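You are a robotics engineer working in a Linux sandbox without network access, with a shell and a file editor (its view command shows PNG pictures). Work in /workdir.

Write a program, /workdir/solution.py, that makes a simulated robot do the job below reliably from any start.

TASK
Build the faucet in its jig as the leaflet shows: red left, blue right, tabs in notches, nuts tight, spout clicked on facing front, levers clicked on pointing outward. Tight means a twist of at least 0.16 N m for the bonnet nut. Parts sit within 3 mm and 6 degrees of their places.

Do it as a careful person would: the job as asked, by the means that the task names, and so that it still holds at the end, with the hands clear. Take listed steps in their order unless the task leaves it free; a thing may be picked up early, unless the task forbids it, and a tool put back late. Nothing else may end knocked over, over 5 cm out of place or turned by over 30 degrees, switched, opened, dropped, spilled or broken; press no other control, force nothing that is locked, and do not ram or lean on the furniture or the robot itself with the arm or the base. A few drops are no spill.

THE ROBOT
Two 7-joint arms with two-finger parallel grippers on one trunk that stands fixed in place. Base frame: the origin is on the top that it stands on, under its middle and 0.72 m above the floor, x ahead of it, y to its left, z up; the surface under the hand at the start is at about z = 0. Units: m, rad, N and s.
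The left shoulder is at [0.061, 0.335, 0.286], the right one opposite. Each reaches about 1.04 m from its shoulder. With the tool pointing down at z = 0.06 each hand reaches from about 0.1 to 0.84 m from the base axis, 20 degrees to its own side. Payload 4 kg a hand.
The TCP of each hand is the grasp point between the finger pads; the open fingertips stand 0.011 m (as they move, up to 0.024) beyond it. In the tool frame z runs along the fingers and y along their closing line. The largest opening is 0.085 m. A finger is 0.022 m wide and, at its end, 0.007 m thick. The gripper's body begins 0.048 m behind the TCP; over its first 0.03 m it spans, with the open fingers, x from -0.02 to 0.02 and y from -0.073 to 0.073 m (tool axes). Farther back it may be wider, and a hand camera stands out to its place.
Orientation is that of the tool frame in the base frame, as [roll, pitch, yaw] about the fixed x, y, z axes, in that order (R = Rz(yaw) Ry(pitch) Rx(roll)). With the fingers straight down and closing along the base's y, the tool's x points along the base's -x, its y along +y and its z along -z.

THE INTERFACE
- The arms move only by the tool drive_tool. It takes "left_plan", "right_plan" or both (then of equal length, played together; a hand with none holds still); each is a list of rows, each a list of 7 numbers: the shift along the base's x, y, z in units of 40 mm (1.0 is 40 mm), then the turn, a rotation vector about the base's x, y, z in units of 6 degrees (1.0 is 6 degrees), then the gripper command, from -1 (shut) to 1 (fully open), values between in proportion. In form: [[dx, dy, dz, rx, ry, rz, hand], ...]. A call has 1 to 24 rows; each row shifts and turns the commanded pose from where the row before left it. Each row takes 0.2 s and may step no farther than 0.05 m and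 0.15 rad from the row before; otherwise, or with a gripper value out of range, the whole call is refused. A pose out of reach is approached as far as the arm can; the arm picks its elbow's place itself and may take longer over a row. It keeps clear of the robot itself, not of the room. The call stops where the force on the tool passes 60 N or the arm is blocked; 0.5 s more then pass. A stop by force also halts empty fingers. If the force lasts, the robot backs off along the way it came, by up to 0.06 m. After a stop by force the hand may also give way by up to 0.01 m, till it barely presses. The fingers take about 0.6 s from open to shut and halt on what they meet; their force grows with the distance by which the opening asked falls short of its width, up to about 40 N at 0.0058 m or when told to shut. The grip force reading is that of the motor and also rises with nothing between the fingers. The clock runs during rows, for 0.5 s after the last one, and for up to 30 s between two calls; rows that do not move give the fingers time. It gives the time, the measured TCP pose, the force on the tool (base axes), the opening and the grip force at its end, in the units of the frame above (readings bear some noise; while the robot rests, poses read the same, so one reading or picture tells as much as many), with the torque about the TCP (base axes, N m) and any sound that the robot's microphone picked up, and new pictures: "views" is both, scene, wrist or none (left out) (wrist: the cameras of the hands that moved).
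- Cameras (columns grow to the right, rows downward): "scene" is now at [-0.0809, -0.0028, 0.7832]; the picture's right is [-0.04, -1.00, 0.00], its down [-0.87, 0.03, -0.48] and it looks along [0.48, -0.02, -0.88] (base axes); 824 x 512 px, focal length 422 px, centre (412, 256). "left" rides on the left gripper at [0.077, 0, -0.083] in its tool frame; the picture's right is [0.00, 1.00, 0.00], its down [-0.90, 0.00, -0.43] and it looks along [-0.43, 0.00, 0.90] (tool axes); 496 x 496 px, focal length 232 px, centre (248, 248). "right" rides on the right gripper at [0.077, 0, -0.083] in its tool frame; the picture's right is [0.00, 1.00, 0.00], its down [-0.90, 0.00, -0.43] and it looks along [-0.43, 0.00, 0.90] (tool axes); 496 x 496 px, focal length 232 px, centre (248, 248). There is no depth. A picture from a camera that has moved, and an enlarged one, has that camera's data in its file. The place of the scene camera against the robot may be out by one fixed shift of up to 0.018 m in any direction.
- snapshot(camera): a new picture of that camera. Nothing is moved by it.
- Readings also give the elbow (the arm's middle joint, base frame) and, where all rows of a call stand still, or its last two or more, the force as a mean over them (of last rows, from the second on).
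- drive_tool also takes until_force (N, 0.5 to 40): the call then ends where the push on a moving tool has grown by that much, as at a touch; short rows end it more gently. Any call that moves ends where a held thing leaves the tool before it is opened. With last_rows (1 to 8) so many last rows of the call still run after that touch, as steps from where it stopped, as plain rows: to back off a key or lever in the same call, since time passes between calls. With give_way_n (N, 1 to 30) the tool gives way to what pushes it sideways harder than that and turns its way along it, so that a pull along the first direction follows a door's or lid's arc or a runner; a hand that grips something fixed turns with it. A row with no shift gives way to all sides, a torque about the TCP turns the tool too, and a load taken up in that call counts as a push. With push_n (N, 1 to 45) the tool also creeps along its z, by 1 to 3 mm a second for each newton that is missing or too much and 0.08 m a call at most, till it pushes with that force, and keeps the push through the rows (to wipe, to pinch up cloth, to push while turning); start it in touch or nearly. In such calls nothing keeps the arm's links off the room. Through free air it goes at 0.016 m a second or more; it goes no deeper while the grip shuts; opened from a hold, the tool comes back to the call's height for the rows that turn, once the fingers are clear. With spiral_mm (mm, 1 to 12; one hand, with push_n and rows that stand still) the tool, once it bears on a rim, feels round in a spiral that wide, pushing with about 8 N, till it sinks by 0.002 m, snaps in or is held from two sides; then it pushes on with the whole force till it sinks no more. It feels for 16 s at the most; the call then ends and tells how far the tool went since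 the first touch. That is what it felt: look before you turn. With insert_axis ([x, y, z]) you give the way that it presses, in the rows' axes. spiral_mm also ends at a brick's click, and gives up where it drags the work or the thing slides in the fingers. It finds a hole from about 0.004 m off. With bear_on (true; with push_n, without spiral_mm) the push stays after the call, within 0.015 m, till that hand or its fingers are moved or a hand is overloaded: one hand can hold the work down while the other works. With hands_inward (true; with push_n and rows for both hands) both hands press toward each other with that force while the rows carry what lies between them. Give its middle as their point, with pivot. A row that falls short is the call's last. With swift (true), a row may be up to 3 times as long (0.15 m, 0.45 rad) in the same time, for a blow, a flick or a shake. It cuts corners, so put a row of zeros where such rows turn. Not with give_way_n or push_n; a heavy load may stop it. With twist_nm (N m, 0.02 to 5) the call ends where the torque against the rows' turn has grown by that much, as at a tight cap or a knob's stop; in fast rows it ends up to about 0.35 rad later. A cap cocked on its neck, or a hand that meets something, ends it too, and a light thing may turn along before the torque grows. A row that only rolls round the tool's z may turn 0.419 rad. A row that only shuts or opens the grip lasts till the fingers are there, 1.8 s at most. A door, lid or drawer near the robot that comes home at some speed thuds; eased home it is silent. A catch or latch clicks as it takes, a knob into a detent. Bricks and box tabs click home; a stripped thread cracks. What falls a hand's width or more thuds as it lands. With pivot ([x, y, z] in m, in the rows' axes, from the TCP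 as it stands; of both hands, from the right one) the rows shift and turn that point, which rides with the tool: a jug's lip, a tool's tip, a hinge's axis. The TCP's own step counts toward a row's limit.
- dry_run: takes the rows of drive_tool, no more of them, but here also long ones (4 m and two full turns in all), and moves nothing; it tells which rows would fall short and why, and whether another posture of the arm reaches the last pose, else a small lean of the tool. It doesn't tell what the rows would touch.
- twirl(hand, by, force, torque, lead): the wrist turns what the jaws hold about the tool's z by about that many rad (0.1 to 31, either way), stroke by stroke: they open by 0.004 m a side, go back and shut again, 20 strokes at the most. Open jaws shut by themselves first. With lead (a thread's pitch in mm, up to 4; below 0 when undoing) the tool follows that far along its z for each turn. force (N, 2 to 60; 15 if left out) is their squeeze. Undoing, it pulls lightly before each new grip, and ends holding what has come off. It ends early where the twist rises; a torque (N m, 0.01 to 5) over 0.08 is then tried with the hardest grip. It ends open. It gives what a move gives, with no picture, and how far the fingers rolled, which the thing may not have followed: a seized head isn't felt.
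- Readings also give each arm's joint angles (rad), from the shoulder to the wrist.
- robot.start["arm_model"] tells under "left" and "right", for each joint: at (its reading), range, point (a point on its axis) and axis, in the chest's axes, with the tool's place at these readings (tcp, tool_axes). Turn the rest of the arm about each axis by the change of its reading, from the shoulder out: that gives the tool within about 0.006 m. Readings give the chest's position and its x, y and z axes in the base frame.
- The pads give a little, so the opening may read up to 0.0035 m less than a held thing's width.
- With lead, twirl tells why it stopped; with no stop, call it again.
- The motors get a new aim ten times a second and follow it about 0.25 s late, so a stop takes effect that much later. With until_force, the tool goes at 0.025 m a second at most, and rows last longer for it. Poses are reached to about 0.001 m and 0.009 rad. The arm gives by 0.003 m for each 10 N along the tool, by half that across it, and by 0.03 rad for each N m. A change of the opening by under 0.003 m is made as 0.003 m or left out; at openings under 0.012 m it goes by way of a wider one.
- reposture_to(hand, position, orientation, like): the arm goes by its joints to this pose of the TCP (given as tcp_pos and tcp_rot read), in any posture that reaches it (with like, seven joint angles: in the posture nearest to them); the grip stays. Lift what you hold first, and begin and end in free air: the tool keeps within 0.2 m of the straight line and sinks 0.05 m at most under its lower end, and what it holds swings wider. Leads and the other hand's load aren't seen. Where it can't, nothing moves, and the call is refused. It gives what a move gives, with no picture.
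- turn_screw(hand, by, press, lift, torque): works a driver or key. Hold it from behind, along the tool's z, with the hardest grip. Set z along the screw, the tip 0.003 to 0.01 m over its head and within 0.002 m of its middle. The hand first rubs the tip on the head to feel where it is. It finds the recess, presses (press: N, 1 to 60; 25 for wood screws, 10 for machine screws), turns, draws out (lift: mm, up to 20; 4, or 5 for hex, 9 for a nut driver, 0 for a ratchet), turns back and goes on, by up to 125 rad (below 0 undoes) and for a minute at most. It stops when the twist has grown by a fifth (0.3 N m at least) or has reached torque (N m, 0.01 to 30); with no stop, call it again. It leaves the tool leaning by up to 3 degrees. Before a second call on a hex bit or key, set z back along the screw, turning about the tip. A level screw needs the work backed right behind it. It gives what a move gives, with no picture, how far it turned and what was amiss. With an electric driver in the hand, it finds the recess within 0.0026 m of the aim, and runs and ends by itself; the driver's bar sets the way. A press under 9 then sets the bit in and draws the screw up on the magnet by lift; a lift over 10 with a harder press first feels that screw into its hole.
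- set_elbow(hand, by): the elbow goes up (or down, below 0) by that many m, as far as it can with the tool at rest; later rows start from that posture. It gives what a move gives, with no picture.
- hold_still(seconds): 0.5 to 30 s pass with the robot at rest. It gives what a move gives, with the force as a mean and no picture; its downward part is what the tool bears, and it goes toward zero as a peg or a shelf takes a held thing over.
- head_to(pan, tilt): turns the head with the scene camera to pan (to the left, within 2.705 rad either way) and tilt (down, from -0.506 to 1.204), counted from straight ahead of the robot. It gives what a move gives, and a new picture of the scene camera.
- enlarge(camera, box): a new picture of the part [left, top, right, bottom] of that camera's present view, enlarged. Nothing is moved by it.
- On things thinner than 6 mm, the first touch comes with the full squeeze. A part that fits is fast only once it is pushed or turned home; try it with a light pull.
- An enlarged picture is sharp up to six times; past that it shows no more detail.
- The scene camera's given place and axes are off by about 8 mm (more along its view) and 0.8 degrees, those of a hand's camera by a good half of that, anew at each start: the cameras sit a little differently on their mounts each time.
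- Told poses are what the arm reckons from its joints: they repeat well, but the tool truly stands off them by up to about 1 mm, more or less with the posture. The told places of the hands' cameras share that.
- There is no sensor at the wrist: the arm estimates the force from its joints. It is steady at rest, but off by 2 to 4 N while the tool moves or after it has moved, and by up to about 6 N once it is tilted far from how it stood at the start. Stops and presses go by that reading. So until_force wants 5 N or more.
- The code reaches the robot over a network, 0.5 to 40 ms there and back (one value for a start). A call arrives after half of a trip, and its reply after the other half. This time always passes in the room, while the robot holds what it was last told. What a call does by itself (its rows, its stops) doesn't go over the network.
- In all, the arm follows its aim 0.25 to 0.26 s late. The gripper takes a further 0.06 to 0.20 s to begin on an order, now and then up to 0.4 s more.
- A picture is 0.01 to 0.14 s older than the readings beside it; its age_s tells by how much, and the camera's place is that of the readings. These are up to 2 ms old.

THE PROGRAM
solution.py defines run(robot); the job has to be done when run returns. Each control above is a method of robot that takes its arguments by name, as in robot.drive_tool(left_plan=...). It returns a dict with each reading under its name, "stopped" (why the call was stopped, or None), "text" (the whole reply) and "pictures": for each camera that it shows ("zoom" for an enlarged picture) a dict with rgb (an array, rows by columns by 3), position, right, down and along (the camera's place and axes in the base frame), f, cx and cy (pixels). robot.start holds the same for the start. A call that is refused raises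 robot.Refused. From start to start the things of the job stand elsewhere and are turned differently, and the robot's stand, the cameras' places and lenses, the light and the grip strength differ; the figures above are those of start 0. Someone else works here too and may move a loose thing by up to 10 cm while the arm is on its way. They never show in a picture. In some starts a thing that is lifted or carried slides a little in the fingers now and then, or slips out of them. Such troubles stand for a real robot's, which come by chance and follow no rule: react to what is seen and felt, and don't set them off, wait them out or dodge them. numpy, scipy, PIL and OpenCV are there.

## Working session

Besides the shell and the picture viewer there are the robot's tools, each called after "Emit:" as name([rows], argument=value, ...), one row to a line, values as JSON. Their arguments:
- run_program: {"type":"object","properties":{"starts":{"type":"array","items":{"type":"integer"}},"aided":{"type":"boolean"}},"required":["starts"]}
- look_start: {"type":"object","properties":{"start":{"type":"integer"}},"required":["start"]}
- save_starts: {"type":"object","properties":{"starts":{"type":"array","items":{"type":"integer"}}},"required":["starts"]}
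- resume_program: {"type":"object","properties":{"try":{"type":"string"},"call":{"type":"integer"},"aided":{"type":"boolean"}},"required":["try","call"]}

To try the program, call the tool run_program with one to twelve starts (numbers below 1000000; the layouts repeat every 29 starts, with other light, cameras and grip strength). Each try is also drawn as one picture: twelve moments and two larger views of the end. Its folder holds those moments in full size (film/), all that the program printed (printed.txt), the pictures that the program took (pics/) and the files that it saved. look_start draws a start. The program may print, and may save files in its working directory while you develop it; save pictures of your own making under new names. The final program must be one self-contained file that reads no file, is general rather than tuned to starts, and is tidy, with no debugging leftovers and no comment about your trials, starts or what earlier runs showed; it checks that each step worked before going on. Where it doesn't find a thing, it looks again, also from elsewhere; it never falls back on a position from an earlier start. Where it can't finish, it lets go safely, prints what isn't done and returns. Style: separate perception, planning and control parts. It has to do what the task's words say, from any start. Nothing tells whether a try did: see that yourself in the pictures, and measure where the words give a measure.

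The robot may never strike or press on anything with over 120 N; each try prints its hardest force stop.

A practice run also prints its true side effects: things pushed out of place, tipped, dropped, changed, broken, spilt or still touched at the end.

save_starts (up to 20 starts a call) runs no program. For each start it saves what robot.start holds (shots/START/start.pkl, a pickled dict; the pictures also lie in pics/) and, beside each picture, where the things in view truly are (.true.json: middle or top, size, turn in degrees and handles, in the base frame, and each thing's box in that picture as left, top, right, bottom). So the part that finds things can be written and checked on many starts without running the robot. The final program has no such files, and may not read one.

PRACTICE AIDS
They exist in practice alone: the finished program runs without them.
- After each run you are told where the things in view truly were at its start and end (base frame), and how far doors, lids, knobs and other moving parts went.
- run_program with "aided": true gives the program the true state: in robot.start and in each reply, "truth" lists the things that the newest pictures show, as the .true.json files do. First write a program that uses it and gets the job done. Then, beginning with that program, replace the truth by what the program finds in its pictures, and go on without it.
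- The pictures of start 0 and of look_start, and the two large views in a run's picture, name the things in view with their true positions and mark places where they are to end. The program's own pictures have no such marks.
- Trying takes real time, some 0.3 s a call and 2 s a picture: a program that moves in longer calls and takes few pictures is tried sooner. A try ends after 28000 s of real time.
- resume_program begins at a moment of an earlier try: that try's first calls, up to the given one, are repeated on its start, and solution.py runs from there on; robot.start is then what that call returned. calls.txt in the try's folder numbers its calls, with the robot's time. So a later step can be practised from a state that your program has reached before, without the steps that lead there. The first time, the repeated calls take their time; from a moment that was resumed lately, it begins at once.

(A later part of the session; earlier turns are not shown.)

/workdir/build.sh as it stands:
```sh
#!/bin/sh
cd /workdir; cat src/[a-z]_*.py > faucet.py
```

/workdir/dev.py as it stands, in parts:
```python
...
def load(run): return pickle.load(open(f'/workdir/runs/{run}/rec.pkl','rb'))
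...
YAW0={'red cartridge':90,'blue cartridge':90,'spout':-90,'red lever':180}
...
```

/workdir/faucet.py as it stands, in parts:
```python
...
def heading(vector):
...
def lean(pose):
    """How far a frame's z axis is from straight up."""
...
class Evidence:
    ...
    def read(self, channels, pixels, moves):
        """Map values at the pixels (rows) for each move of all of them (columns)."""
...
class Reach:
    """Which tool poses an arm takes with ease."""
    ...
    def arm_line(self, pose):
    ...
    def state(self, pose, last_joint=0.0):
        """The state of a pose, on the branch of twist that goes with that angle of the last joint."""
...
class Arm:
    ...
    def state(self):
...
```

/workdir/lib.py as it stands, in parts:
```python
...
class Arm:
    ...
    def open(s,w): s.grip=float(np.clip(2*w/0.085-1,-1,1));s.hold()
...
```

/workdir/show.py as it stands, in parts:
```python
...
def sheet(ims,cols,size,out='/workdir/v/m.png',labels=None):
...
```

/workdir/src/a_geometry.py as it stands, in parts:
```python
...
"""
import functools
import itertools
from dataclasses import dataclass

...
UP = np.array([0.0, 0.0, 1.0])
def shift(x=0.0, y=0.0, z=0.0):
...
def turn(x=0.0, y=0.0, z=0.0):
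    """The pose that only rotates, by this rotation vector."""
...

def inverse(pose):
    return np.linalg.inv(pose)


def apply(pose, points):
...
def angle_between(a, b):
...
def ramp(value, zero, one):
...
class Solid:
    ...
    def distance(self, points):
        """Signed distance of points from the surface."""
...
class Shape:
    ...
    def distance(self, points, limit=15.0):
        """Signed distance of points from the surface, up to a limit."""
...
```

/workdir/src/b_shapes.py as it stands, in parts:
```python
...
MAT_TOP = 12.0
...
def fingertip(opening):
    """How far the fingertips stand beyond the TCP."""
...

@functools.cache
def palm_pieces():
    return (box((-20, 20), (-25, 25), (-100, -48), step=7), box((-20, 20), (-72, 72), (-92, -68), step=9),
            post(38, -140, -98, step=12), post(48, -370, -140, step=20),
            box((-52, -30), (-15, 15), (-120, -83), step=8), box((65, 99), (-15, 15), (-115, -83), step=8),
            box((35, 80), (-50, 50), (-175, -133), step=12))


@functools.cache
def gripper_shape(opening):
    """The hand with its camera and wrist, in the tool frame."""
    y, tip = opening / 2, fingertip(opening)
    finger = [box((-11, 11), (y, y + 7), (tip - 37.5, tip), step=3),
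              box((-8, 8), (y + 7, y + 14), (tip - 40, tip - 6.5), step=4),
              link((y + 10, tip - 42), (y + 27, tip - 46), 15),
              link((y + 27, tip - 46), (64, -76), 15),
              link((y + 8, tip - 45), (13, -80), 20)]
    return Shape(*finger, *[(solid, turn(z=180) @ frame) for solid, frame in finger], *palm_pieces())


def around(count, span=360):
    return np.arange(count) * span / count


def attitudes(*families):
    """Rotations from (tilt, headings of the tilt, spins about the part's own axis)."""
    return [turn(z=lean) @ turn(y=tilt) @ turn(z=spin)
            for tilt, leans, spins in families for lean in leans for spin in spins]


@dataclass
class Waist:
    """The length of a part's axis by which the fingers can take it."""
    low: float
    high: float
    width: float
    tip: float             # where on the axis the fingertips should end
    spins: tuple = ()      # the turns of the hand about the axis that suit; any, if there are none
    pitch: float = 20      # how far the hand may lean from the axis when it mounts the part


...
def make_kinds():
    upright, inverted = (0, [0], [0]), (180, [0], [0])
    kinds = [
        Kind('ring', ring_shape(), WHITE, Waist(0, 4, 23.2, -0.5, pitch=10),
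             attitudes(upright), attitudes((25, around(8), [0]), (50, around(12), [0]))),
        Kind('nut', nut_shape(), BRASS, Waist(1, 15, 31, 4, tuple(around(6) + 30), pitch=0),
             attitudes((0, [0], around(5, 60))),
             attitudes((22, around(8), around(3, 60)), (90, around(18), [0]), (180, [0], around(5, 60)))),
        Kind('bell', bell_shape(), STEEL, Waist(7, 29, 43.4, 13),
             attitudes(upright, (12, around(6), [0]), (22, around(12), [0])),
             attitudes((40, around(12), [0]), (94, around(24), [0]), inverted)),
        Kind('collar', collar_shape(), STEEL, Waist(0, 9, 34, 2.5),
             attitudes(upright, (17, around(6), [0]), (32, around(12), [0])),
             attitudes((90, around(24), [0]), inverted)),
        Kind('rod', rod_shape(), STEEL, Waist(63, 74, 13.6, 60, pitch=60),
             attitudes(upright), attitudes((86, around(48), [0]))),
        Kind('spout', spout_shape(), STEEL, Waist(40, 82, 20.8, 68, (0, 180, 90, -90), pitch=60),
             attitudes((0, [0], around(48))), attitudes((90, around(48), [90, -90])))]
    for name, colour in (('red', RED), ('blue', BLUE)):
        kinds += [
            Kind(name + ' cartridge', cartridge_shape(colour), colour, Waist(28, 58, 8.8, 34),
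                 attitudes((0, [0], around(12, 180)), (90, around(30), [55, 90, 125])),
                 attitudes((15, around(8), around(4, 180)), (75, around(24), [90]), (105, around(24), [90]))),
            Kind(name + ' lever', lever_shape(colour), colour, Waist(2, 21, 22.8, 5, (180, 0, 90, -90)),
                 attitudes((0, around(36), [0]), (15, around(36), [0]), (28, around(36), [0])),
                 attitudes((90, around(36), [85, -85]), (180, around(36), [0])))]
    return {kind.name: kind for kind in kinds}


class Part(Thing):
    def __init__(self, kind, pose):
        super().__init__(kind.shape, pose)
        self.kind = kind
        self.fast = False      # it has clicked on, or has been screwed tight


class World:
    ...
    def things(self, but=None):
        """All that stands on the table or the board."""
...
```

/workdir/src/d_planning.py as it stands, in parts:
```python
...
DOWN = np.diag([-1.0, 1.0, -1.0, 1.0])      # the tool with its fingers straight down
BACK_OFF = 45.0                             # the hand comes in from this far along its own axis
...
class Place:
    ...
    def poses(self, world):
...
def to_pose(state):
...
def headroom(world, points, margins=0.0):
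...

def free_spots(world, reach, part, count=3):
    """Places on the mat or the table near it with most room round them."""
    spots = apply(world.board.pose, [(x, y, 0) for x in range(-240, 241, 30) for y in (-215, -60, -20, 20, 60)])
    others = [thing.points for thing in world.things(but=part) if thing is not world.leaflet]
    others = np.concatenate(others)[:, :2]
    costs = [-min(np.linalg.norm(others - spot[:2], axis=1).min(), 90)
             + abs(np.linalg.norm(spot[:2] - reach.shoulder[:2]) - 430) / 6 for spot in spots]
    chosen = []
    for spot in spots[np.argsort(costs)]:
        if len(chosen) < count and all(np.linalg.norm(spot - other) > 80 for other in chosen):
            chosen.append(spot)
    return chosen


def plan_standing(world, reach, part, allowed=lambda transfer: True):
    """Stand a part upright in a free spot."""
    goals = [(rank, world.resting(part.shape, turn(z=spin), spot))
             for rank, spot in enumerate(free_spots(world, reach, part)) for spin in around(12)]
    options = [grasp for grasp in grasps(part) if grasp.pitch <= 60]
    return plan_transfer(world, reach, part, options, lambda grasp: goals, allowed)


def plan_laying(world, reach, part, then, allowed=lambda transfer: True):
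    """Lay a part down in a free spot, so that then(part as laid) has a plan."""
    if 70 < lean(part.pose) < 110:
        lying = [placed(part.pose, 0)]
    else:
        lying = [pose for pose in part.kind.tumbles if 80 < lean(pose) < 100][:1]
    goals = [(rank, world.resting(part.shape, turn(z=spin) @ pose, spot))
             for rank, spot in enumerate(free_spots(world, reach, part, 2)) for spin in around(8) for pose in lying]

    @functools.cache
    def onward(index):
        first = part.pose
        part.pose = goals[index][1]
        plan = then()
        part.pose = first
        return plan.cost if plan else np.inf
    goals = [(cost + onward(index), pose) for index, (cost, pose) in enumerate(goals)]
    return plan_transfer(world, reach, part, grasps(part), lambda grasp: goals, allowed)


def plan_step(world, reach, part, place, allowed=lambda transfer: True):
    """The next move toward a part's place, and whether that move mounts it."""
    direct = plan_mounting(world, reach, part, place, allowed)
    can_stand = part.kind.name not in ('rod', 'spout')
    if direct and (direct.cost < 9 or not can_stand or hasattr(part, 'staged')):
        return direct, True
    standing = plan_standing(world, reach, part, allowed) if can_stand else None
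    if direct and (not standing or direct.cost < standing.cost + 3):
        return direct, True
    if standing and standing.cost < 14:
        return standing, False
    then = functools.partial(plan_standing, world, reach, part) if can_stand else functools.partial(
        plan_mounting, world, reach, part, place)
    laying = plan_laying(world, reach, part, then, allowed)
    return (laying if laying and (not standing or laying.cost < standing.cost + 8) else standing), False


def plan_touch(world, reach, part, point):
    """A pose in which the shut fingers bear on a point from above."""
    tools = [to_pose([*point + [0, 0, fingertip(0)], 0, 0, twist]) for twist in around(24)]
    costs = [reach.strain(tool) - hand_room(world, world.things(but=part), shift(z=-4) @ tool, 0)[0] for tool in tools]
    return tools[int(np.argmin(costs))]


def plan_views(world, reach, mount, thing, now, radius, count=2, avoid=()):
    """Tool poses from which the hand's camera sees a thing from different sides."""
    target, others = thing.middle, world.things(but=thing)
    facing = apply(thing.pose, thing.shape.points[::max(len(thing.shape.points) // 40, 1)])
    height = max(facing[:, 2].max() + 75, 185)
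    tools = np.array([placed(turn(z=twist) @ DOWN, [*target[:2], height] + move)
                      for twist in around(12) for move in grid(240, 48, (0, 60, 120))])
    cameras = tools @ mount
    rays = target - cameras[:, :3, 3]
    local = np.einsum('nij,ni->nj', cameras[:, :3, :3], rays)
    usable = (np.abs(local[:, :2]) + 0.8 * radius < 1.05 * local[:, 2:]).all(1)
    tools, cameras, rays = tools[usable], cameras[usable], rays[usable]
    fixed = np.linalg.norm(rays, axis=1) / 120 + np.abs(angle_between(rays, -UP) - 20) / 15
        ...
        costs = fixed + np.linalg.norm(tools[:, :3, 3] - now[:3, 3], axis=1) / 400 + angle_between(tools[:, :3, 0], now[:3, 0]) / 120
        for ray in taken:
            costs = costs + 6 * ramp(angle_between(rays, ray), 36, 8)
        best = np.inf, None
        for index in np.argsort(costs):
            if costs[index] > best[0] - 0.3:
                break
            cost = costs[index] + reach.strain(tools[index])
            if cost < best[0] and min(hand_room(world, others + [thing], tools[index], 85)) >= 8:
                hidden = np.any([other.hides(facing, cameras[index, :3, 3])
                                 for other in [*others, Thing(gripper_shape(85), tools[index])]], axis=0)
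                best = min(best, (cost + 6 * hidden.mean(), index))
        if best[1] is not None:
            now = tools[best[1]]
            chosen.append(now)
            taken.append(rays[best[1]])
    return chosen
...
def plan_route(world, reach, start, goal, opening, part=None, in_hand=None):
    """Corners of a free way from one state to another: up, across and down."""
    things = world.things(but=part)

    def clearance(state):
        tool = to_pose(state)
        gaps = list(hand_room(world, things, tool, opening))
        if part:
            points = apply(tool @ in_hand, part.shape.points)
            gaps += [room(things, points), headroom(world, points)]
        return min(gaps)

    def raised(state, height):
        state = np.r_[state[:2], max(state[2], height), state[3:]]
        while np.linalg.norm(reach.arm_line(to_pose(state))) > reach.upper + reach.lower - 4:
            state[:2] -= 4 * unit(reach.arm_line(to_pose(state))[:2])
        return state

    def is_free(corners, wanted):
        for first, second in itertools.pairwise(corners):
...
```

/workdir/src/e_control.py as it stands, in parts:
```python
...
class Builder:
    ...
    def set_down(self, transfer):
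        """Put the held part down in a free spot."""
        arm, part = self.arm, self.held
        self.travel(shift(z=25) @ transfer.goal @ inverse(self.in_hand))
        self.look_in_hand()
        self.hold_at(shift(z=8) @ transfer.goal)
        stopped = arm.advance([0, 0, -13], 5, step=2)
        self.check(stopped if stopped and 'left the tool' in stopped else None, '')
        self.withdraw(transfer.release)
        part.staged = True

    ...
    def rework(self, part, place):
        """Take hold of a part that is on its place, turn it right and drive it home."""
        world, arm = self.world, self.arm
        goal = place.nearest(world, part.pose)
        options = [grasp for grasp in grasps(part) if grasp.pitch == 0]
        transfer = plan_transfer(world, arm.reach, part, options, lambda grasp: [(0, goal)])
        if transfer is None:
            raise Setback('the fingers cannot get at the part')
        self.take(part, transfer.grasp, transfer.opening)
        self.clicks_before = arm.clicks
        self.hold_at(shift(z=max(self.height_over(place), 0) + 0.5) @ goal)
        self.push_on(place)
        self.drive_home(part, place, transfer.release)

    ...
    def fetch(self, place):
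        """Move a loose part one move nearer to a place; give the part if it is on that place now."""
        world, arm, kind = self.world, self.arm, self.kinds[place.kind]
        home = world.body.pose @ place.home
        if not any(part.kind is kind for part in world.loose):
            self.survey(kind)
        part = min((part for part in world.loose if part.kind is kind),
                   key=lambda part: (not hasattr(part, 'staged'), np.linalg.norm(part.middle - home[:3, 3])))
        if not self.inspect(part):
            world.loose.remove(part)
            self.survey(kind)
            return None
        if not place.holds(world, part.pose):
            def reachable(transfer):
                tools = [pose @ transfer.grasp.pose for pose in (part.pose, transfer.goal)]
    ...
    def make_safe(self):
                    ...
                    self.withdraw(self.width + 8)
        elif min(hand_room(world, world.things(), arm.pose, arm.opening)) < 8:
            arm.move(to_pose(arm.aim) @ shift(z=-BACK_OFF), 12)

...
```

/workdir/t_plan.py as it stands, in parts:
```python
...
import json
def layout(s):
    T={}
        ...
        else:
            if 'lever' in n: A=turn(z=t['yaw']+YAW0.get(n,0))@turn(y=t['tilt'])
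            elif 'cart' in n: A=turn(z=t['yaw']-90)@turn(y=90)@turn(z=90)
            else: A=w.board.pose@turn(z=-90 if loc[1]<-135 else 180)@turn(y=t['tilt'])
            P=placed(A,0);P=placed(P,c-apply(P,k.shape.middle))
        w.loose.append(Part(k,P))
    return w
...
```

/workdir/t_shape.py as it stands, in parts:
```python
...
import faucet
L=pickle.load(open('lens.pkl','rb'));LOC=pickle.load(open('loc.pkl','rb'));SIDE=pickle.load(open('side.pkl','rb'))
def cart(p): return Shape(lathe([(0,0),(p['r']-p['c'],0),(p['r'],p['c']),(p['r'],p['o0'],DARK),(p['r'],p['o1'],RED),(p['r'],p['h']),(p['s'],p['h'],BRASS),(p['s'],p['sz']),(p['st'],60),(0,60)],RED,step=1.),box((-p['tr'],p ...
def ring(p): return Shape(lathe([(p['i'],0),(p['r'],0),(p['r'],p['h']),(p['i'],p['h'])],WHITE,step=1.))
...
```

```bash
cd /workdir && export OPENBLAS_NUM_THREADS=1 && cat t_loc.py; cat t_cal.py; python - <<'E'
import json
for s in (0,10,11,15,19,24,3,9):
    seen=set()
    for c in ['scene','left','right']:
        for x in json.load(open(f'shots/{s}/pics/000_{c}.true.json'))['things']:
            if x.get('tilt',0)>3 and x['name']!='leaflet' and (x['name'],tuple(x['centre'])) not in seen:
                seen.add((x['name'],tuple(x['centre'])));print(s,{k:v for k,v in x.items() if k not in('box',)})
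E
```

```text
from dev import *
L=pickle.load(open('lens.pkl','rb'));BOARD=board_shape();rng=np.random.default_rng(0);OUT=[];ims=[];lab=[]
def locate(kind,views,guess):
    pixel=max(0.5,kind.shape.radius/55)
    ev=[Evidence(v,guess,pixel) for v in views]
    poses=[placed(a,guess-apply(a,kind.shape.middle)) for a in kind.rests]
    c=search(kind.shape,poses,ev,grid(8,pixel*1.5,np.arange(-6,7,2)))
    out=[]
    for sc,t in c:
        q=fit(t,views,[3,3,3,6,6,10],start=1.5);e,k=likeness(t,ev,np.zeros((1,3)));out.append((q*k[0],q,k[0],sc,t))
    return max(out,key=lambda o:o[0])
for s in (0,3,7,10,11,13,19,24):
    R=load(f'018_start{s}');lens=Lens();lens.offset=L[s];V=[mkview(z,lens) for z in R]
    b=[t for t in R[0]['truth'] if 'body' in t['name']][0]
    board=Thing(BOARD,shift(b['centre'][0]*1000,b['centre'][1]*1000)@turn(z=b['yaw'])@shift(0,70))
    lens.gains,c=gains(V[1:4],board)
    for i in range(8,34,2):
        z=R[i]
        if z['tag'] not in NAME: continue
        t=min([t for t in R[0]['truth'] if t['name']==z['tag']],key=lambda t:np.linalg.norm(t['centre']-z['pt']));n=NAME[z['tag']]
        t0=time.time();o=locate(KINDS[n],V[i:i+2],np.array(t['centre'])*1000+rng.uniform(-4,4,3))
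        e=terr(n,o[4],t);OUT.append((s,i,n,o[4].pose,t,e,o[:4],time.time()-t0))
pickle.dump(OUT,open('loc.pkl','wb'))
for n in KINDS:
    X=[o for o in OUT if o[2]==n];E=np.array([o[5] for o in X]);Q=np.array([o[6] for o in X])
    print(f'{n:15}',len(X),'med',np.median(E,0),'max',np.abs(E).max(0),'qmin',Q.min(0),'qmed',np.median(Q,0),round(np.mean([o[7] for o in X]),2))
for o in OUT:
    if np.abs(o[5][:3]).max()>2.2 or np.abs(o[5][3:]).max()>3.5: print(o[:3],o[4]['tilt'],o[5],np.array(o[6]))
from dev import *
t0=time.time();BODY=body_shape();BOARD=board_shape();print(time.time()-t0,len(BODY.edges),len(BOARD.edges),time.time()-t0)
L={}
for s in (0,3,7,10,11,13,19,24):
    R=load(f'018_start{s}');lens=Lens();V=[mkview(z,lens) for z in R[1:8]]
    b=[t for t in R[0]['truth'] if 'body' in t['name']][0]
    body=Thing(BODY,shift(b['centre'][0]*1000,b['centre'][1]*1000)@turn(z=b['yaw']));p0=body.pose
    t0=time.time();q=fit(body,V[3:7]+V[1:2],[5,5,.3,.1,.1,2],start=6,lens=lens);q=fit(body,V[3:7]+V[1:2],[5,5,.3,.1,.1,2],start=1.5,lens=lens)
    print(s,round(q,2),(body.pose-p0)[:3,3],rotation_vector(inverse(p0)@body.pose),lens.offset[:3,3],rotation_vector(lens.offset),round(time.time()-t0,2))
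    L[s]=lens.offset
    board=Thing(BOARD,p0@shift(0,70))
    if s==10: sheet([overlay(v,[body,board],[body,board],S=2) for v in V[:3]+V[3:6]],3,660)
pickle.dump(L,open('lens.pkl','wb'))
0 {'name': 'handle bell', 'centre': [0.588, -0.154, 0.028], 'size': [0.047, 0.047, 0.046], 'yaw': -123.0, 'tilt': 16, 'foot_top_z': [-0.002, 0.059]}
0 {'name': 'blue valve cartridge', 'centre': [0.014, -0.082, 0.009], 'size': [0.018, 0.024, 0.06], 'yaw': -90.0, 'tilt': 90, 'foot_top_z': [-0.002, 0.02]}
0 {'name': 'red dot lever', 'centre': [0.667, -0.054, 0.02], 'size': [0.071, 0.023, 0.024], 'yaw': 4.0, 'tilt': 18, 'foot_top_z': [-0.003, 0.043]}
10 {'name': 'blue valve cartridge', 'centre': [0.785, 0.005, 0.009], 'size': [0.018, 0.024, 0.06], 'yaw': -89.0, 'tilt': 90, 'foot_top_z': [-0.002, 0.02]}
11 {'name': 'blue valve cartridge', 'centre': [0.529, 0.182, 0.009], 'size': [0.018, 0.024, 0.06], 'yaw': -164.0, 'tilt': 90, 'foot_top_z': [-0.005, 0.023]}
11 {'name': 'blue dot lever', 'centre': [0.21, 0.071, 0.02], 'size': [0.071, 0.023, 0.024], 'yaw': -65.0, 'tilt': 18, 'foot_top_z': [-0.003, 0.043]}
15 {'name': 'blue valve cartridge', 'centre': [0.784, -0.017, 0.009], 'size': [0.018, 0.024, 0.06], 'yaw': -83.0, 'tilt': 90, 'foot_top_z': [-0.005, 0.023]}
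15 {'name': 'red dot lever', 'centre': [0.136, 0.066, 0.02], 'size': [0.071, 0.023, 0.024], 'yaw': -137.0, 'tilt': 18, 'foot_top_z': [-0.003, 0.043]}
19 {'name': 'handle bell', 'centre': [0.222, 0.147, 0.029], 'size': [0.047, 0.047, 0.046], 'yaw': 68.0, 'tilt': 19, 'foot_top_z': [-0.002, 0.061]}
19 {'name': 'blue valve cartridge', 'centre': [0.638, 0.176, 0.009], 'size': [0.018, 0.024, 0.06], 'yaw': 178.0, 'tilt': 90, 'foot_top_z': [-0.002, 0.02]}
19 {'name': 'red dot lever', 'centre': [0.154, 0.062, 0.02], 'size': [0.071, 0.023, 0.024], 'yaw': 89.0, 'tilt': 18, 'foot_top_z': [-0.003, 0.043]}
24 {'name': 'red valve cartridge', 'centre': [0.249, -0.203, 0.009], 'size': [0.018, 0.024, 0.06], 'yaw': 148.0, 'tilt': 90, 'foot_top_z': [-0.005, 0.023]}
24 {'name': 'handle bell', 'centre': [0.6, -0.15, 0.029], 'size': [0.047, 0.047, 0.046], 'yaw': -133.0, 'tilt': 17, 'foot_top_z': [-0.003, 0.061]}
24 {'name': 'blue valve cartridge', 'centre': [0.284, -0.179, 0.009], 'size': [0.018, 0.024, 0.06], 'yaw': -163.0, 'tilt': 90, 'foot_top_z': [-0.006, 0.024]}
24 {'name': 'spout collar', 'centre': [0.236, -0.137, 0.019], 'size': [0.034, 0.032, 0.022], 'yaw': -176.0, 'tilt': 35, 'foot_top_z': [-0.001, 0.038]}
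3 {'name': 'handle bell', 'centre': [0.218, 0.147, 0.029], 'size': [0.047, 0.047, 0.046], 'yaw': 176.0, 'tilt': 19, 'foot_top_z': [-0.001, 0.059]}
3 {'name': 'red dot lever', 'centre': [0.137, 0.074, 0.023], 'size': [0.071, 0.023, 0.024], 'yaw': -73.0, 'tilt': 6, 'foot_top_z': [0.007, 0.039]}
9 {'name': 'red dot lever', 'centre': [0.694, -0.054, 0.016], 'size': [0.071, 0.023, 0.024], 'yaw': -176.0, 'tilt': 31, 'foot_top_z': [-0.013, 0.045]}
```

```bash
cd /workdir && export OPENBLAS_NUM_THREADS=1 && python - <<'E'
from dev import *
O=pickle.load(open('loc.pkl','rb'))
for o in O:
    if o[4]['tilt']>3: print(o[0],o[1],o[2],'yaw',o[4]['yaw'],'tilt',o[4]['tilt'],'axis heading',heading(o[3][:3,2]).round(),'lean',lean(o[3]).round(),'xaxis',o[3][:3,0],heading(o[3][:3,0]).round(),np.array(o[6]))
R=load('018_start24');R3=load('018_start3')
ims=[z['rgb'] for z in R if 'cartridge' in z.get('tag','')][:4]+[z['rgb'] for z in R3 if 'red dot' in z.get('tag','')][:2]
sheet(ims,3,500)
E
```

```text
0 8 blue cartridge yaw -90.0 tilt 90 axis heading 180.0 lean 90.0 xaxis [-0.   -0.98 -0.2 ] -90.0 [0.46 0.72 0.64 0.5 ]
0 28 bell yaw -123.0 tilt 16 axis heading -91.0 lean 16.0 xaxis [-0.03 -0.96 -0.27] -92.0 [0.49 0.7  0.69 0.33]
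0 32 red lever yaw 4.0 tilt 18 axis heading -155.0 lean 17.0 xaxis [-0.96 -0.06 -0.28] -176.0 [0.53 0.59 0.9  0.51]
3 8 red lever yaw -73.0 tilt 6 axis heading 98.0 lean 4.0 xaxis [-0.29  0.95 -0.07] 107.0 [0.58 0.64 0.91 0.57]
3 12 bell yaw 176.0 tilt 19 axis heading 89.0 lean 19.0 xaxis [ 0.03  0.95 -0.32] 88.0 [0.44 0.69 0.64 0.36]
7 22 collar yaw -154.0 tilt 35 axis heading -90.0 lean 34.0 xaxis [ 0.29 -0.79 -0.54] -70.0 [0.61 0.88 0.69 0.2 ]
7 30 bell yaw 157.0 tilt 19 axis heading -90.0 lean 18.0 xaxis [ 0.   -0.95 -0.31] -90.0 [0.47 0.7  0.66 0.38]
10 32 blue cartridge yaw -89.0 tilt 90 axis heading 0.0 lean 92.0 xaxis [-0.01  0.99 -0.16] 91.0 [0.5  0.69 0.72 0.5 ]
11 12 blue lever yaw -65.0 tilt 18 axis heading -45.0 lean 17.0 xaxis [ 0.39 -0.88 -0.27] -66.0 [0.53 0.59 0.91 0.57]
11 18 blue cartridge yaw -164.0 tilt 90 axis heading 106.0 lean 90.0 xaxis [-0.77 -0.22  0.6 ] -164.0 [0.55 0.77 0.72 0.52]
13 32 collar yaw 58.0 tilt 28 axis heading -1.0 lean 28.0 xaxis [ 0.88 -0.02 -0.47] -1.0 [0.68 0.84 0.82 0.5 ]
19 8 red lever yaw 89.0 tilt 18 axis heading -111.0 lean 17.0 xaxis [-0.02 -0.96 -0.27] -91.0 [0.53 0.57 0.93 0.55]
19 14 bell yaw 68.0 tilt 19 axis heading 88.0 lean 19.0 xaxis [ 0.07  0.94 -0.33] 86.0 [0.45 0.66 0.68 0.38]
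19 22 blue cartridge yaw 178.0 tilt 90 axis heading 89.0 lean 91.0 xaxis [-0.85  0.03  0.53] 178.0 [0.56 0.7  0.81 0.4 ]
24 18 collar yaw -176.0 tilt 35 axis heading -90.0 lean 34.0 xaxis [-0.29 -0.79 -0.54] -110.0 [0.53 0.74 0.72 0.26]
24 20 red cartridge yaw 148.0 tilt 90 axis heading -123.0 lean 93.0 xaxis [ 0.67 -0.4  -0.62] -30.0 [0.47 0.58 0.81 0.41]
24 22 blue cartridge yaw -163.0 tilt 90 axis heading -73.0 lean 92.0 xaxis [0.72 0.19 0.67] 15.0 [0.59 0.68 0.86 0.54]
24 28 bell yaw -133.0 tilt 17 axis heading -89.0 lean 17.0 xaxis [ 0.02 -0.96 -0.29] -89.0 [0.46 0.72 0.64 0.35]
```

View /workdir/v/m.png

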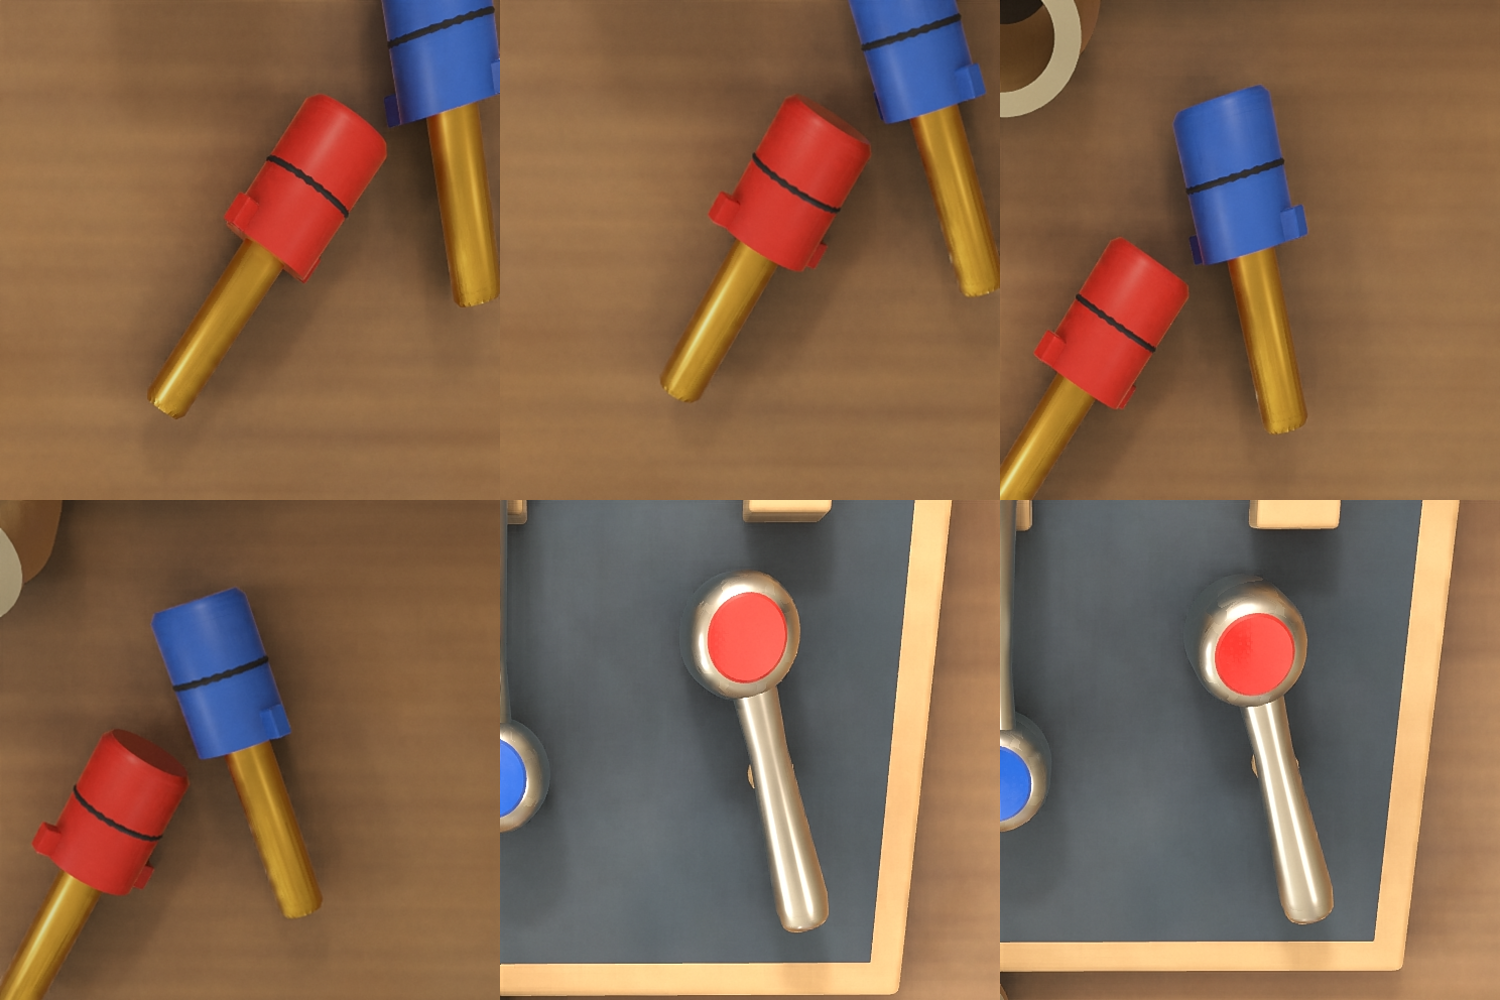

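```bash
cd /workdir && export OPENBLAS_NUM_THREADS=1 && python - <<'E'
s=open('src/d_planning.py').read()
a=s.index('@functools.cache\ndef hand_points');b=s.index('def free_spots')
new='''@functools.cache
def hand_points(opening):
    """Points on the hand, and the extra room that each wants: none at the fingertips."""
    points = gripper_shape(opening).points
    return points, 6 * ramp(-points[:, 2], 10, 130)


class Obstacles:
    """What the hand and its load must miss, with a box round each solid for a quick first test."""
    AMPLE = 8.0            # more room than this is not measured

    def __init__(self, world, things):
        self.world, self.solids, clouds = world, [], []
        for thing in things:
            back = inverse(thing.pose)
            self.solids += [(solid, inward @ back) for (solid, _), inward in zip(thing.shape.pieces, thing.shape.inverses)]
            clouds += [apply(thing.pose, cloud) for cloud in thing.shape.clouds]
        self.low = np.array([cloud.min(0) for cloud in clouds]) - 1.5 * self.AMPLE
        self.high = np.array([cloud.max(0) for cloud in clouds]) + 1.5 * self.AMPLE

    def room(self, points, margins=None):
        """The points' least distance from the things, and from the floor."""
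        order = np.argsort(points[:, 2])
        points, margins = points[order], np.zeros(len(points)) if margins is None else margins[order]
        counts = np.searchsorted(points[:, 2], self.high[:, 2])
        low, high = np.minimum.accumulate(points)[counts - 1], np.maximum.accumulate(points)[counts - 1]
        gap = self.AMPLE
        for index in np.flatnonzero((counts > 0) & (low < self.high).all(1) & (high > self.low).all(1)):
            (solid, back), count = self.solids[index], counts[index]
            gap = min(gap, np.min(solid.distance(apply(back, points[:count])) - margins[:count]))
        count = np.searchsorted(points[:, 2], points[0, 2] + MAT_TOP + self.AMPLE)
        return gap, np.min(points[:count, 2] - self.world.floor(points[:count]) - margins[:count])

    def hand_room(self, tool, opening):
        points, margins = hand_points(round(opening))
        return self.room(apply(tool, points), margins)


@dataclass(eq=False)
class Grasp:
    shape: Shape
    pose: np.ndarray       # of the tool, in the part's frame
    width: float
    pitch: float           # between the tool's axis and the part's
    cost: float

    @functools.cached_property
    def openings(self):
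        """The openings with which the fingers get round the part, widest first, and the room that they leave it."""
        def room(opening, back):
            return self.shape.distance(apply(self.pose @ shift(z=-back), hand_points(round(opening))[0]), 8.0).min()
        if room(self.width + 2, 0) < -1.5:
            return []
        found = [(opening, room(opening, 8)) for opening in np.maximum(self.width + np.array([14, 9, 6]), 14)]
        return [(opening, gap) for opening, gap in found if gap > 0.5]


def access(obstacles, reach, tool, grasp):
    """The cost of the hand's coming to, gripping and leaving a part, and the opening for it."""
    strain = reach.strain(tool) + reach.strain(tool @ shift(z=-BACK_OFF)) / 2
    if strain == np.inf or not grasp.openings:
        return np.inf, None
    shut, floor = obstacles.hand_room(tool, grasp.width)
    if shut < 0.8 or floor < 0.6:
        return np.inf, None
    shut = min(shut, obstacles.hand_room(shift(z=25) @ tool, grasp.width)[0])
    best, chosen = 0.8, None
    for opening, own in grasp.openings:
        gap = min(shut, own + 1.5)
        for back in (0, 20, BACK_OFF):
            gap = min(gap, obstacles.hand_room(tool @ shift(z=-back), opening)[0]) if gap > best else gap
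        if gap > best:
            best, chosen = gap, opening
    if chosen is None:
        return np.inf, None
    tilt = angle_between(tool[:3, 2], -UP)
    return strain + tilt / 40 + 0.35 * max(5 - best, 0) ** 2 + 1.5 * max(2 - floor, 0), chosen


def grasps(part, pitch_limit=180):
    """The ways to take a part, best first."""
    waist = part.kind.waist
    level = heading(part.pose[2, :3]) if lean(part.pose) > 8 else 0.0
    spins = waist.spins or {level + spin: 0 for spin in around(24)}
    anchor = min(waist.tip + 10, (max(waist.tip, waist.low) + waist.high) / 2)
    axis = np.outer(np.linspace(waist.low, waist.high, 30), UP)
    wanted = min(waist.high - max(waist.tip, waist.low), 16)
    found = []
    for pitch in (0, 10, 20, 30, 40, 50, 60, 75, 90, 105, 120, 135, 150, 180):
        for sign, spin in itertools.product((1, -1) if pitch % 180 else (1,), spins if pitch <= pitch_limit else ()):
            pose = shift(z=anchor) @ turn(z=spin) @ turn(y=sign * pitch) @ DOWN
            on_pad = apply(inverse(pose), axis)
            for less in (0, 1.3, 3, 5.5, 8, 10.5) if (part.pose @ pose)[2, 2] < -0.4 else ():
                depth = anchor - waist.tip - less
                covered = np.mean((np.abs(on_pad[:, 0]) < 10.5) & (on_pad[:, 2] < depth - 0.3)) * (waist.high - waist.low)
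                if covered > 0.45 * wanted:
                    cost = spins[spin] + pitch / 25 + 4 * max(1 - covered / wanted, 0) + 0.12 * less
                    found.append(Grasp(part.shape, pose @ shift(z=depth - fingertip(waist.width)), waist.width, pitch, cost))
    length = part.shape.high[2]
    if waist.by_ends and lean(part.pose) > 70 and pitch_limit >= 90:
        for sign, roll, depth in itertools.product((1, -1), range(-30, 31, 10), (6, 3.5)):
            pose = shift(z=length / 2) @ turn(z=level + roll) @ turn(y=90) @ turn(z=90 * sign) @ DOWN
            found.append(Grasp(part.shape, pose @ shift(z=depth - fingertip(length)), length, 90, 6 + abs(roll) / 20 - depth / 3))
    return sorted(found, key=lambda grasp: grasp.cost)


@dataclass
class Transfer:
    grasp: Grasp
    opening: float         # of the fingers on the way in
    goal: np.ndarray       # where the part goes
    release: float         # the opening with which it is let go
    cost: float


def plan_transfer(world, reach, part, options, goals, allowed=lambda transfer: True):
    """A cheap way to take a part with one of the grasps and to put it at one of the goals, (cost, pose).

    The search is best first, with a guess for the costs that have not been worked out yet.
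    """
    obstacles, guess, known = Obstacles(world, world.things(but=part)), 0.7, {}

    def access_at(pose, grasp):
        tool = pose @ grasp.pose
        key = (*np.round(tool[:3], 2).flat, grasp.width, len(grasp.openings))
        if key not in known:
            known[key] = access(obstacles, reach, tool, grasp)
        return known[key]

    def stages(grasp):
        """Give ever better estimates of a grasp's cost, and then its transfer."""
        yield grasp.cost + reach.strain(part.pose @ grasp.pose) + 2 * guess, None
        taking, opening = access_at(part.pose, grasp)
        yield grasp.cost + taking + guess, None
        best = Transfer(grasp, opening, None, 0, np.inf)
        for least, index in sorted((cost + reach.strain(goal @ grasp.pose), index) for index, (cost, goal) in enumerate(goals)):
            if grasp.cost + taking + least + guess >= best.cost:
                break
            yield grasp.cost + taking + least + guess, None
            cost, goal = goals[index]
            leaving, release = access_at(shift(z=2) @ goal, grasp)
            best = min(best, Transfer(grasp, opening, goal, release, grasp.cost + taking + cost + leaving), key=lambda t: t.cost)
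        yield best.cost, best

    queue = [(grasp.cost + 2 * guess, index, stages(grasp), None) for index, grasp in enumerate(options)]
    refusals = 0
    while queue and queue[0][0] < np.inf and refusals < 12:
        _, index, search_, transfer = heapq.heappop(queue)
        if transfer is None:
            cost, transfer = next(search_)
            heapq.heappush(queue, (cost, index, search_, transfer))
        elif allowed(transfer):
            return transfer
        else:
            refusals += 1
    return None


def plan_mounting(world, reach, part, place, allowed=lambda transfer: True):
    goals = [(0, pose) for pose in place.poses(world)]
    return plan_transfer(world, reach, part, grasps(part, part.kind.waist.pitch), goals, allowed)


'''
s=s[:a]+new+s[b:]
s=s.replace('''    options = [grasp for grasp in grasps(part) if grasp.pitch <= 60]
    return plan_transfer(world, reach, part, options, lambda grasp: goals, allowed)''','''    return plan_transfer(world, reach, part, grasps(part, 60), goals, allowed)''')
s=s.replace("grasps(part), lambda grasp: goals, allowed)","grasps(part), goals, allowed)")
s=s.replace("""    costs = [reach.strain(tool) - hand_room(world, world.things(but=part), shift(z=-4) @ tool, 0)[0] for tool in tools]""",
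"""    obstacles = Obstacles(world, world.things(but=part))
    costs = [reach.strain(tool) - obstacles.hand_room(shift(z=-4) @ tool, 0)[0] for tool in tools]""")
s=s.replace("min(hand_room(world, others + [thing], tools[index], 85)) >= 8","min(obstacles.hand_room(tools[index], 85)) >= Obstacles.AMPLE")
s=s.replace("    target, others = thing.middle, world.things(but=thing)\n","    target, others = thing.middle, world.things(but=thing)\n    obstacles = Obstacles(world, [*others, thing])\n")
s=s.replace("""    things = world.things(but=part)

    def clearance(state):
        tool = to_pose(state)
        gaps = list(hand_room(world, things, tool, opening))
        if part:
            points = apply(tool @ in_hand, part.shape.points)
            gaps += [room(things, points), headroom(world, points)]
        return min(gaps)
""","""    obstacles = Obstacles(world, world.things(but=part))

    def clearance(state):
        tool = to_pose(state)
        load = obstacles.room(apply(tool @ in_hand, part.shape.points)) if part else ()
        return min(*obstacles.hand_room(tool, opening), *load)
""")
s=s.replace("hasattr(part, 'staged')","part.staged")
open('src/d_planning.py','w').write(s)

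s=open('src/a_geometry.py').read()
s=s.replace("import functools\n","import functools\nimport heapq\n")
s=s.replace('''def inverse(pose):
    return np.linalg.inv(pose)''','''def inverse(pose):
    return cv2.invert(pose)[1]''')
open('src/a_geometry.py','w').write(s)

s=open('src/b_shapes.py').read()
s=s.replace('''    spins: tuple = ()      # the turns of the hand about the axis that suit; any, if there are none
    pitch: float = 20      # how far the hand may lean from the axis when it mounts the part
''','''    spins: dict = None     # the turns of the hand about the axis that suit, with their costs; else any
    pitch: float = 20      # how far the hand may lean from the axis when it mounts the part
    by_ends: bool = False  # when it lies, it may also be taken by its two ends
''')
s=s.replace("Waist(1, 15, 31, 4, tuple(around(6) + 30), pitch=0)","Waist(1, 15, 31, 4, dict.fromkeys(around(6) + 30, 0), pitch=0)")
s=s.replace("(0, 180, 90, -90), pitch=60","{0: 0, 180: 1.5, 90: 3, -90: 3}, pitch=60")
s=s.replace("Waist(2, 21, 22.8, 5, (180, 0, 90, -90))","Waist(2, 21, 22.8, 5, {180: 0, 0: 1, 160: 1.5, -160: 1.5, 20: 2, -20: 2})")
s=s.replace("Waist(28, 58, 8.8, 34)","Waist(28, 58, 8.8, 34, by_ends=True)")
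s=s.replace("        self.fast = False      # it has clicked on, or has been screwed tight\n","        self.fast = False      # it has clicked on, or has been screwed tight\n        self.staged = False    # it has been put down for a better grip\n")
open('src/b_shapes.py','w').write(s)

s=open('src/e_control.py').read()
s=s.replace("not hasattr(part, 'staged')","not part.staged")
s=s.replace("""        options = [grasp for grasp in grasps(part) if grasp.pitch == 0]
        transfer = plan_transfer(world, arm.reach, part, options, lambda grasp: [(0, goal)])""","""        transfer = plan_transfer(world, arm.reach, part, grasps(part, 0), [(0, goal)])""")
s=s.replace("min(hand_room(world, world.things(), arm.pose, arm.opening)) < 8","min(Obstacles(world, world.things()).hand_room(arm.pose, arm.opening)) < Obstacles.AMPLE")
open('src/e_control.py','w').write(s)

s=open('t_plan.py').read()
s=s.replace("        w.loose.append(Part(k,P))","""        for o in LOC:
            if o[0]==s%29 and o[2]==n and o[4]['tilt']>3 and np.linalg.norm(np.array(o[4]['centre'])*1000-c)<3: P=o[3]
        w.loose.append(Part(k,P))""").replace("def layout(s):","LOC=pickle.load(open('loc.pkl','rb'))\ndef layout(s):").replace("A=turn(z=t['yaw']-90)","A=turn(z=t['yaw']+90)").replace("A=turn(z=t['yaw']+YAW0.get(n,0))@turn(y=t['tilt'])","A=turn(z=t['yaw']+YAW0.get(n,0))@turn(y=t['tilt'])")
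open('t_plan.py','w').write(s)
E
./build.sh; timeout 550 python t_plan.py 1 0 3 10 24
```

```text
1 2 
0 9 right cartridge NONE; right nut S8/p40/t40/g7,7 M1/p0/t0/g7,7
3 2 right nut S1/p10/t10/g4,7 M1/p0/t0/g7,7; left lever M6/p0/t4/g7,7
10 8 right cartridge S15/p105/t20/g7,7 S8/p60/t32/g7,7 M0/p0/t0/g7,7; right lever M6/p0/t0/g7,7
24 9 left cartridge S14/p105/t12/g7,7 S8/p60/t33/g7,7 M0/p0/t0/g7,7; right cartridge S7/p50/t42/g7,7 M0/p0/t0/g7,7; left nut S9/p50/t50/g4,7 M1/p0/t0/g7,7; collar S3/p20/t24/g7,7 M4/p0/t0/g7,3
```

```bash
cd /workdir && export OPENBLAS_NUM_THREADS=1 && cat > t_dbg.py <<'E'
from t_plan import *
s=0;w=layout(s);st=pickle.load(open(f'shots/{s}/start.pkl','rb'));reach=Reach(st,'right')
print(st['arm_model']['right']['range'],reach.upper,reach.lower,reach.wrist,reach.shoulder)
part=[p for p in w.loose if p.kind.name=='blue cartridge'][0]
ob=Obstacles(w,w.things(but=part))
for g in grasps(part):
    t=part.pose@g.pose
    a=access(ob,reach,t,g)
    if g.width==60 or a[0]<np.inf: print(g.pitch,g.width,round(g.cost,1),reach.state(t).round(),'span',np.linalg.norm(reach.arm_line(t)).round(),np.round([reach.strain(t),*ob.hand_room(t,g.width)],1),np.round(g.openings,1).tolist(),a)
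E
python t_dbg.py; grep -n "dry_run" -r *.py | head; ls runs
```

```text
[[-3.05433, 3.05433], [-2.19911, 2.19911], [-3.05433, 3.05433], [0.03491, 2.53073], [-3.05433, 3.05433], [-2.04204, 2.04204], [-3.05433, 3.05433]] 420.81279685865064 314.35654916034434 309.50042003202515 [  57.47 -334.72  285.8 ]
faucet.py:1576:            return 'fall short' not in self.robot.dry_run(**{self.hand + '_plan': self.rows(states[:24])})['text']
003_start1
004_start1
005_start1
006_start1
007_start1
008_start1
009_start1
010_start1
011_start1
012_start1
013_start1
014_start1
015_start1
016_start1
017_start1
018_start0
018_start10
018_start11
018_start13
018_start19
018_start24
018_start3
018_start7
```

```bash
cd /workdir && export OPENBLAS_NUM_THREADS=1 && cat >> t_dbg.py <<'E'
print(part.pose,lean(part.pose),part.kind.waist,len(grasps(part)))
for g in grasps(part):
    if g.pitch==90: t=part.pose@g.pose;print(g.pitch,g.width,round(g.cost,1),reach.state(t).round(),'span',np.linalg.norm(reach.arm_line(t)).round(),np.round([reach.strain(t),*ob.hand_room(t,g.width)],1))
E
python t_dbg.py | head -40
```

```text
[[-3.05433, 3.05433], [-2.19911, 2.19911], [-3.05433, 3.05433], [0.03491, 2.53073], [-3.05433, 3.05433], [-2.04204, 2.04204], [-3.05433, 3.05433]] 420.81279685865064 314.35654916034434 309.50042003202515 [  57.47 -334.72  285.8 ]
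[[ -0.     0.    -1.    43.38]
 [ -0.98  -0.2    0.   -81.21]
 [ -0.2    0.98   0.     7.44]
 [  0.     0.     0.     1.  ]] 89.84536654491852 Waist(low=28, high=58, width=8.8, tip=34, spins=None, pitch=20, by_ends=True) 904
90 8.8 3.6 [ -1. -81.  22.   0.   0.  -0.] span 264.0 [  0.2 -21.6  -2.5]
90 8.8 3.6 [ -1. -77.  21. -15.   0.  -0.] span 344.0 [  0.2 -31.   -5.1]
90 8.8 3.6 [ -1. -74.  20. -30.   0.  -0.] span 419.0 [  0.2 -31.   -6.9]
90 8.8 3.6 [ -1. -71.  17. -45.   0.  -0.] span 488.0 [  0.2 -31.   -8. ]
90 8.8 3.6 [ -1. -69.  15. -60.   0.  -0.] span 549.0 [  0.2 -30.  -16.8]
90 8.8 3.6 [  -1.  -93.   15.   60.   -0. -360.] span 133.0 [  inf -42.3 -16.8]
90 8.8 3.6 [ -1. -91.  17.  45.  -0.  -0.] span 80.0 [  inf -42.3  -8. ]
90 8.8 3.6 [ -1. -88.  20.  30.   0.  -0.] span 109.0 [  inf -12.6  -6.9]
90 8.8 3.6 [ -1. -85.  21.  15.   0.  -0.] span 183.0 [ inf  4.3 -5.1]
90 8.8 3.6 [  -1.  -93.   15.   60.   -0. -180.] span 133.0 [  inf -42.3 -16.8]
90 8.8 3.6 [  -1.  -91.   17.   45.   -0. -180.] span 80.0 [  inf -42.3  -8. ]
90 8.8 3.6 [  -1.  -88.   20.   30.    0. -180.] span 109.0 [  inf -12.6  -6.9]
90 8.8 3.6 [  -1.  -85.   21.   15.    0. -180.] span 183.0 [ inf  4.3 -5.1]
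90 8.8 3.6 [  -1.  -81.   22.    0.    0. -180.] span 264.0 [  0.3 -21.6  -2.5]
90 8.8 3.6 [  -1.  -77.   21.  -15.    0. -180.] span 344.0 [  0.2 -31.   -5.1]
90 8.8 3.6 [  -1.  -74.   20.  -30.    0. -180.] span 419.0 [  0.2 -31.   -6.9]
90 8.8 3.6 [  -1.  -71.   17.  -45.    0. -180.] span 488.0 [  0.2 -31.   -8. ]
90 8.8 3.6 [  -1.  -69.   15.  -60.    0. -180.] span 549.0 [  0.2 -30.  -16.8]
90 8.8 3.8 [ -1. -81.  23.   0.   0.  -0.] span 264.0 [  0.2 -21.6  -1.2]
90 8.8 3.8 [ -1. -77.  22. -15.   0.  -0.] span 344.0 [  0.2 -31.   -3.9]
90 8.8 3.8 [ -1. -73.  21. -30.   0.  -0.] span 420.0 [  0.2 -31.   -5.8]
90 8.8 3.8 [ -1. -70.  18. -45.   0.  -0.] span 489.0 [  0.2 -31.   -7.1]
90 8.8 3.8 [ -1. -68.  15. -60.   0.  -0.] span 550.0 [  0.2 -29.5 -16.1]
90 8.8 3.8 [  -1.  -94.   15.   60.   -0. -360.] span 133.0 [  inf -42.3 -16.1]
90 8.8 3.8 [ -1. -92.  18.  45.  -0.  -0.] span 80.0 [  inf -42.3  -7.1]
90 8.8 3.8 [ -1. -89.  21.  30.   0.  -0.] span 108.0 [  inf -12.6  -5.8]
90 8.8 3.8 [ -1. -85.  22.  15.   0.  -0.] span 183.0 [ inf  4.6 -3.9]
90 8.8 3.8 [  -1.  -94.   15.   60.   -0. -180.] span 133.0 [  inf -42.3 -16.1]
90 8.8 3.8 [  -1.  -92.   18.   45.   -0. -180.] span 80.0 [  inf -42.3  -7.1]
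90 8.8 3.8 [  -1.  -89.   21.   30.    0. -180.] span 108.0 [  inf -12.6  -5.8]
90 8.8 3.8 [  -1.  -85.   22.   15.    0. -180.] span 183.0 [ inf  4.6 -3.9]
90 8.8 3.8 [  -1.  -81.   23.    0.    0. -180.] span 264.0 [  0.3 -21.6  -1.2]
90 8.8 3.8 [  -1.  -77.   22.  -15.    0. -180.] span 344.0 [  0.2 -31.   -3.9]
90 8.8 3.8 [  -1.  -73.   21.  -30.    0. -180.] span 420.0 [  0.2 -31.   -5.8]
90 8.8 3.8 [  -1.  -70.   18.  -45.    0. -180.] span 489.0 [  0.2 -31.   -7.1]Exception ignored on flushing sys.stdout:
BrokenPipeError: [Errno 32] Broken pipe
```

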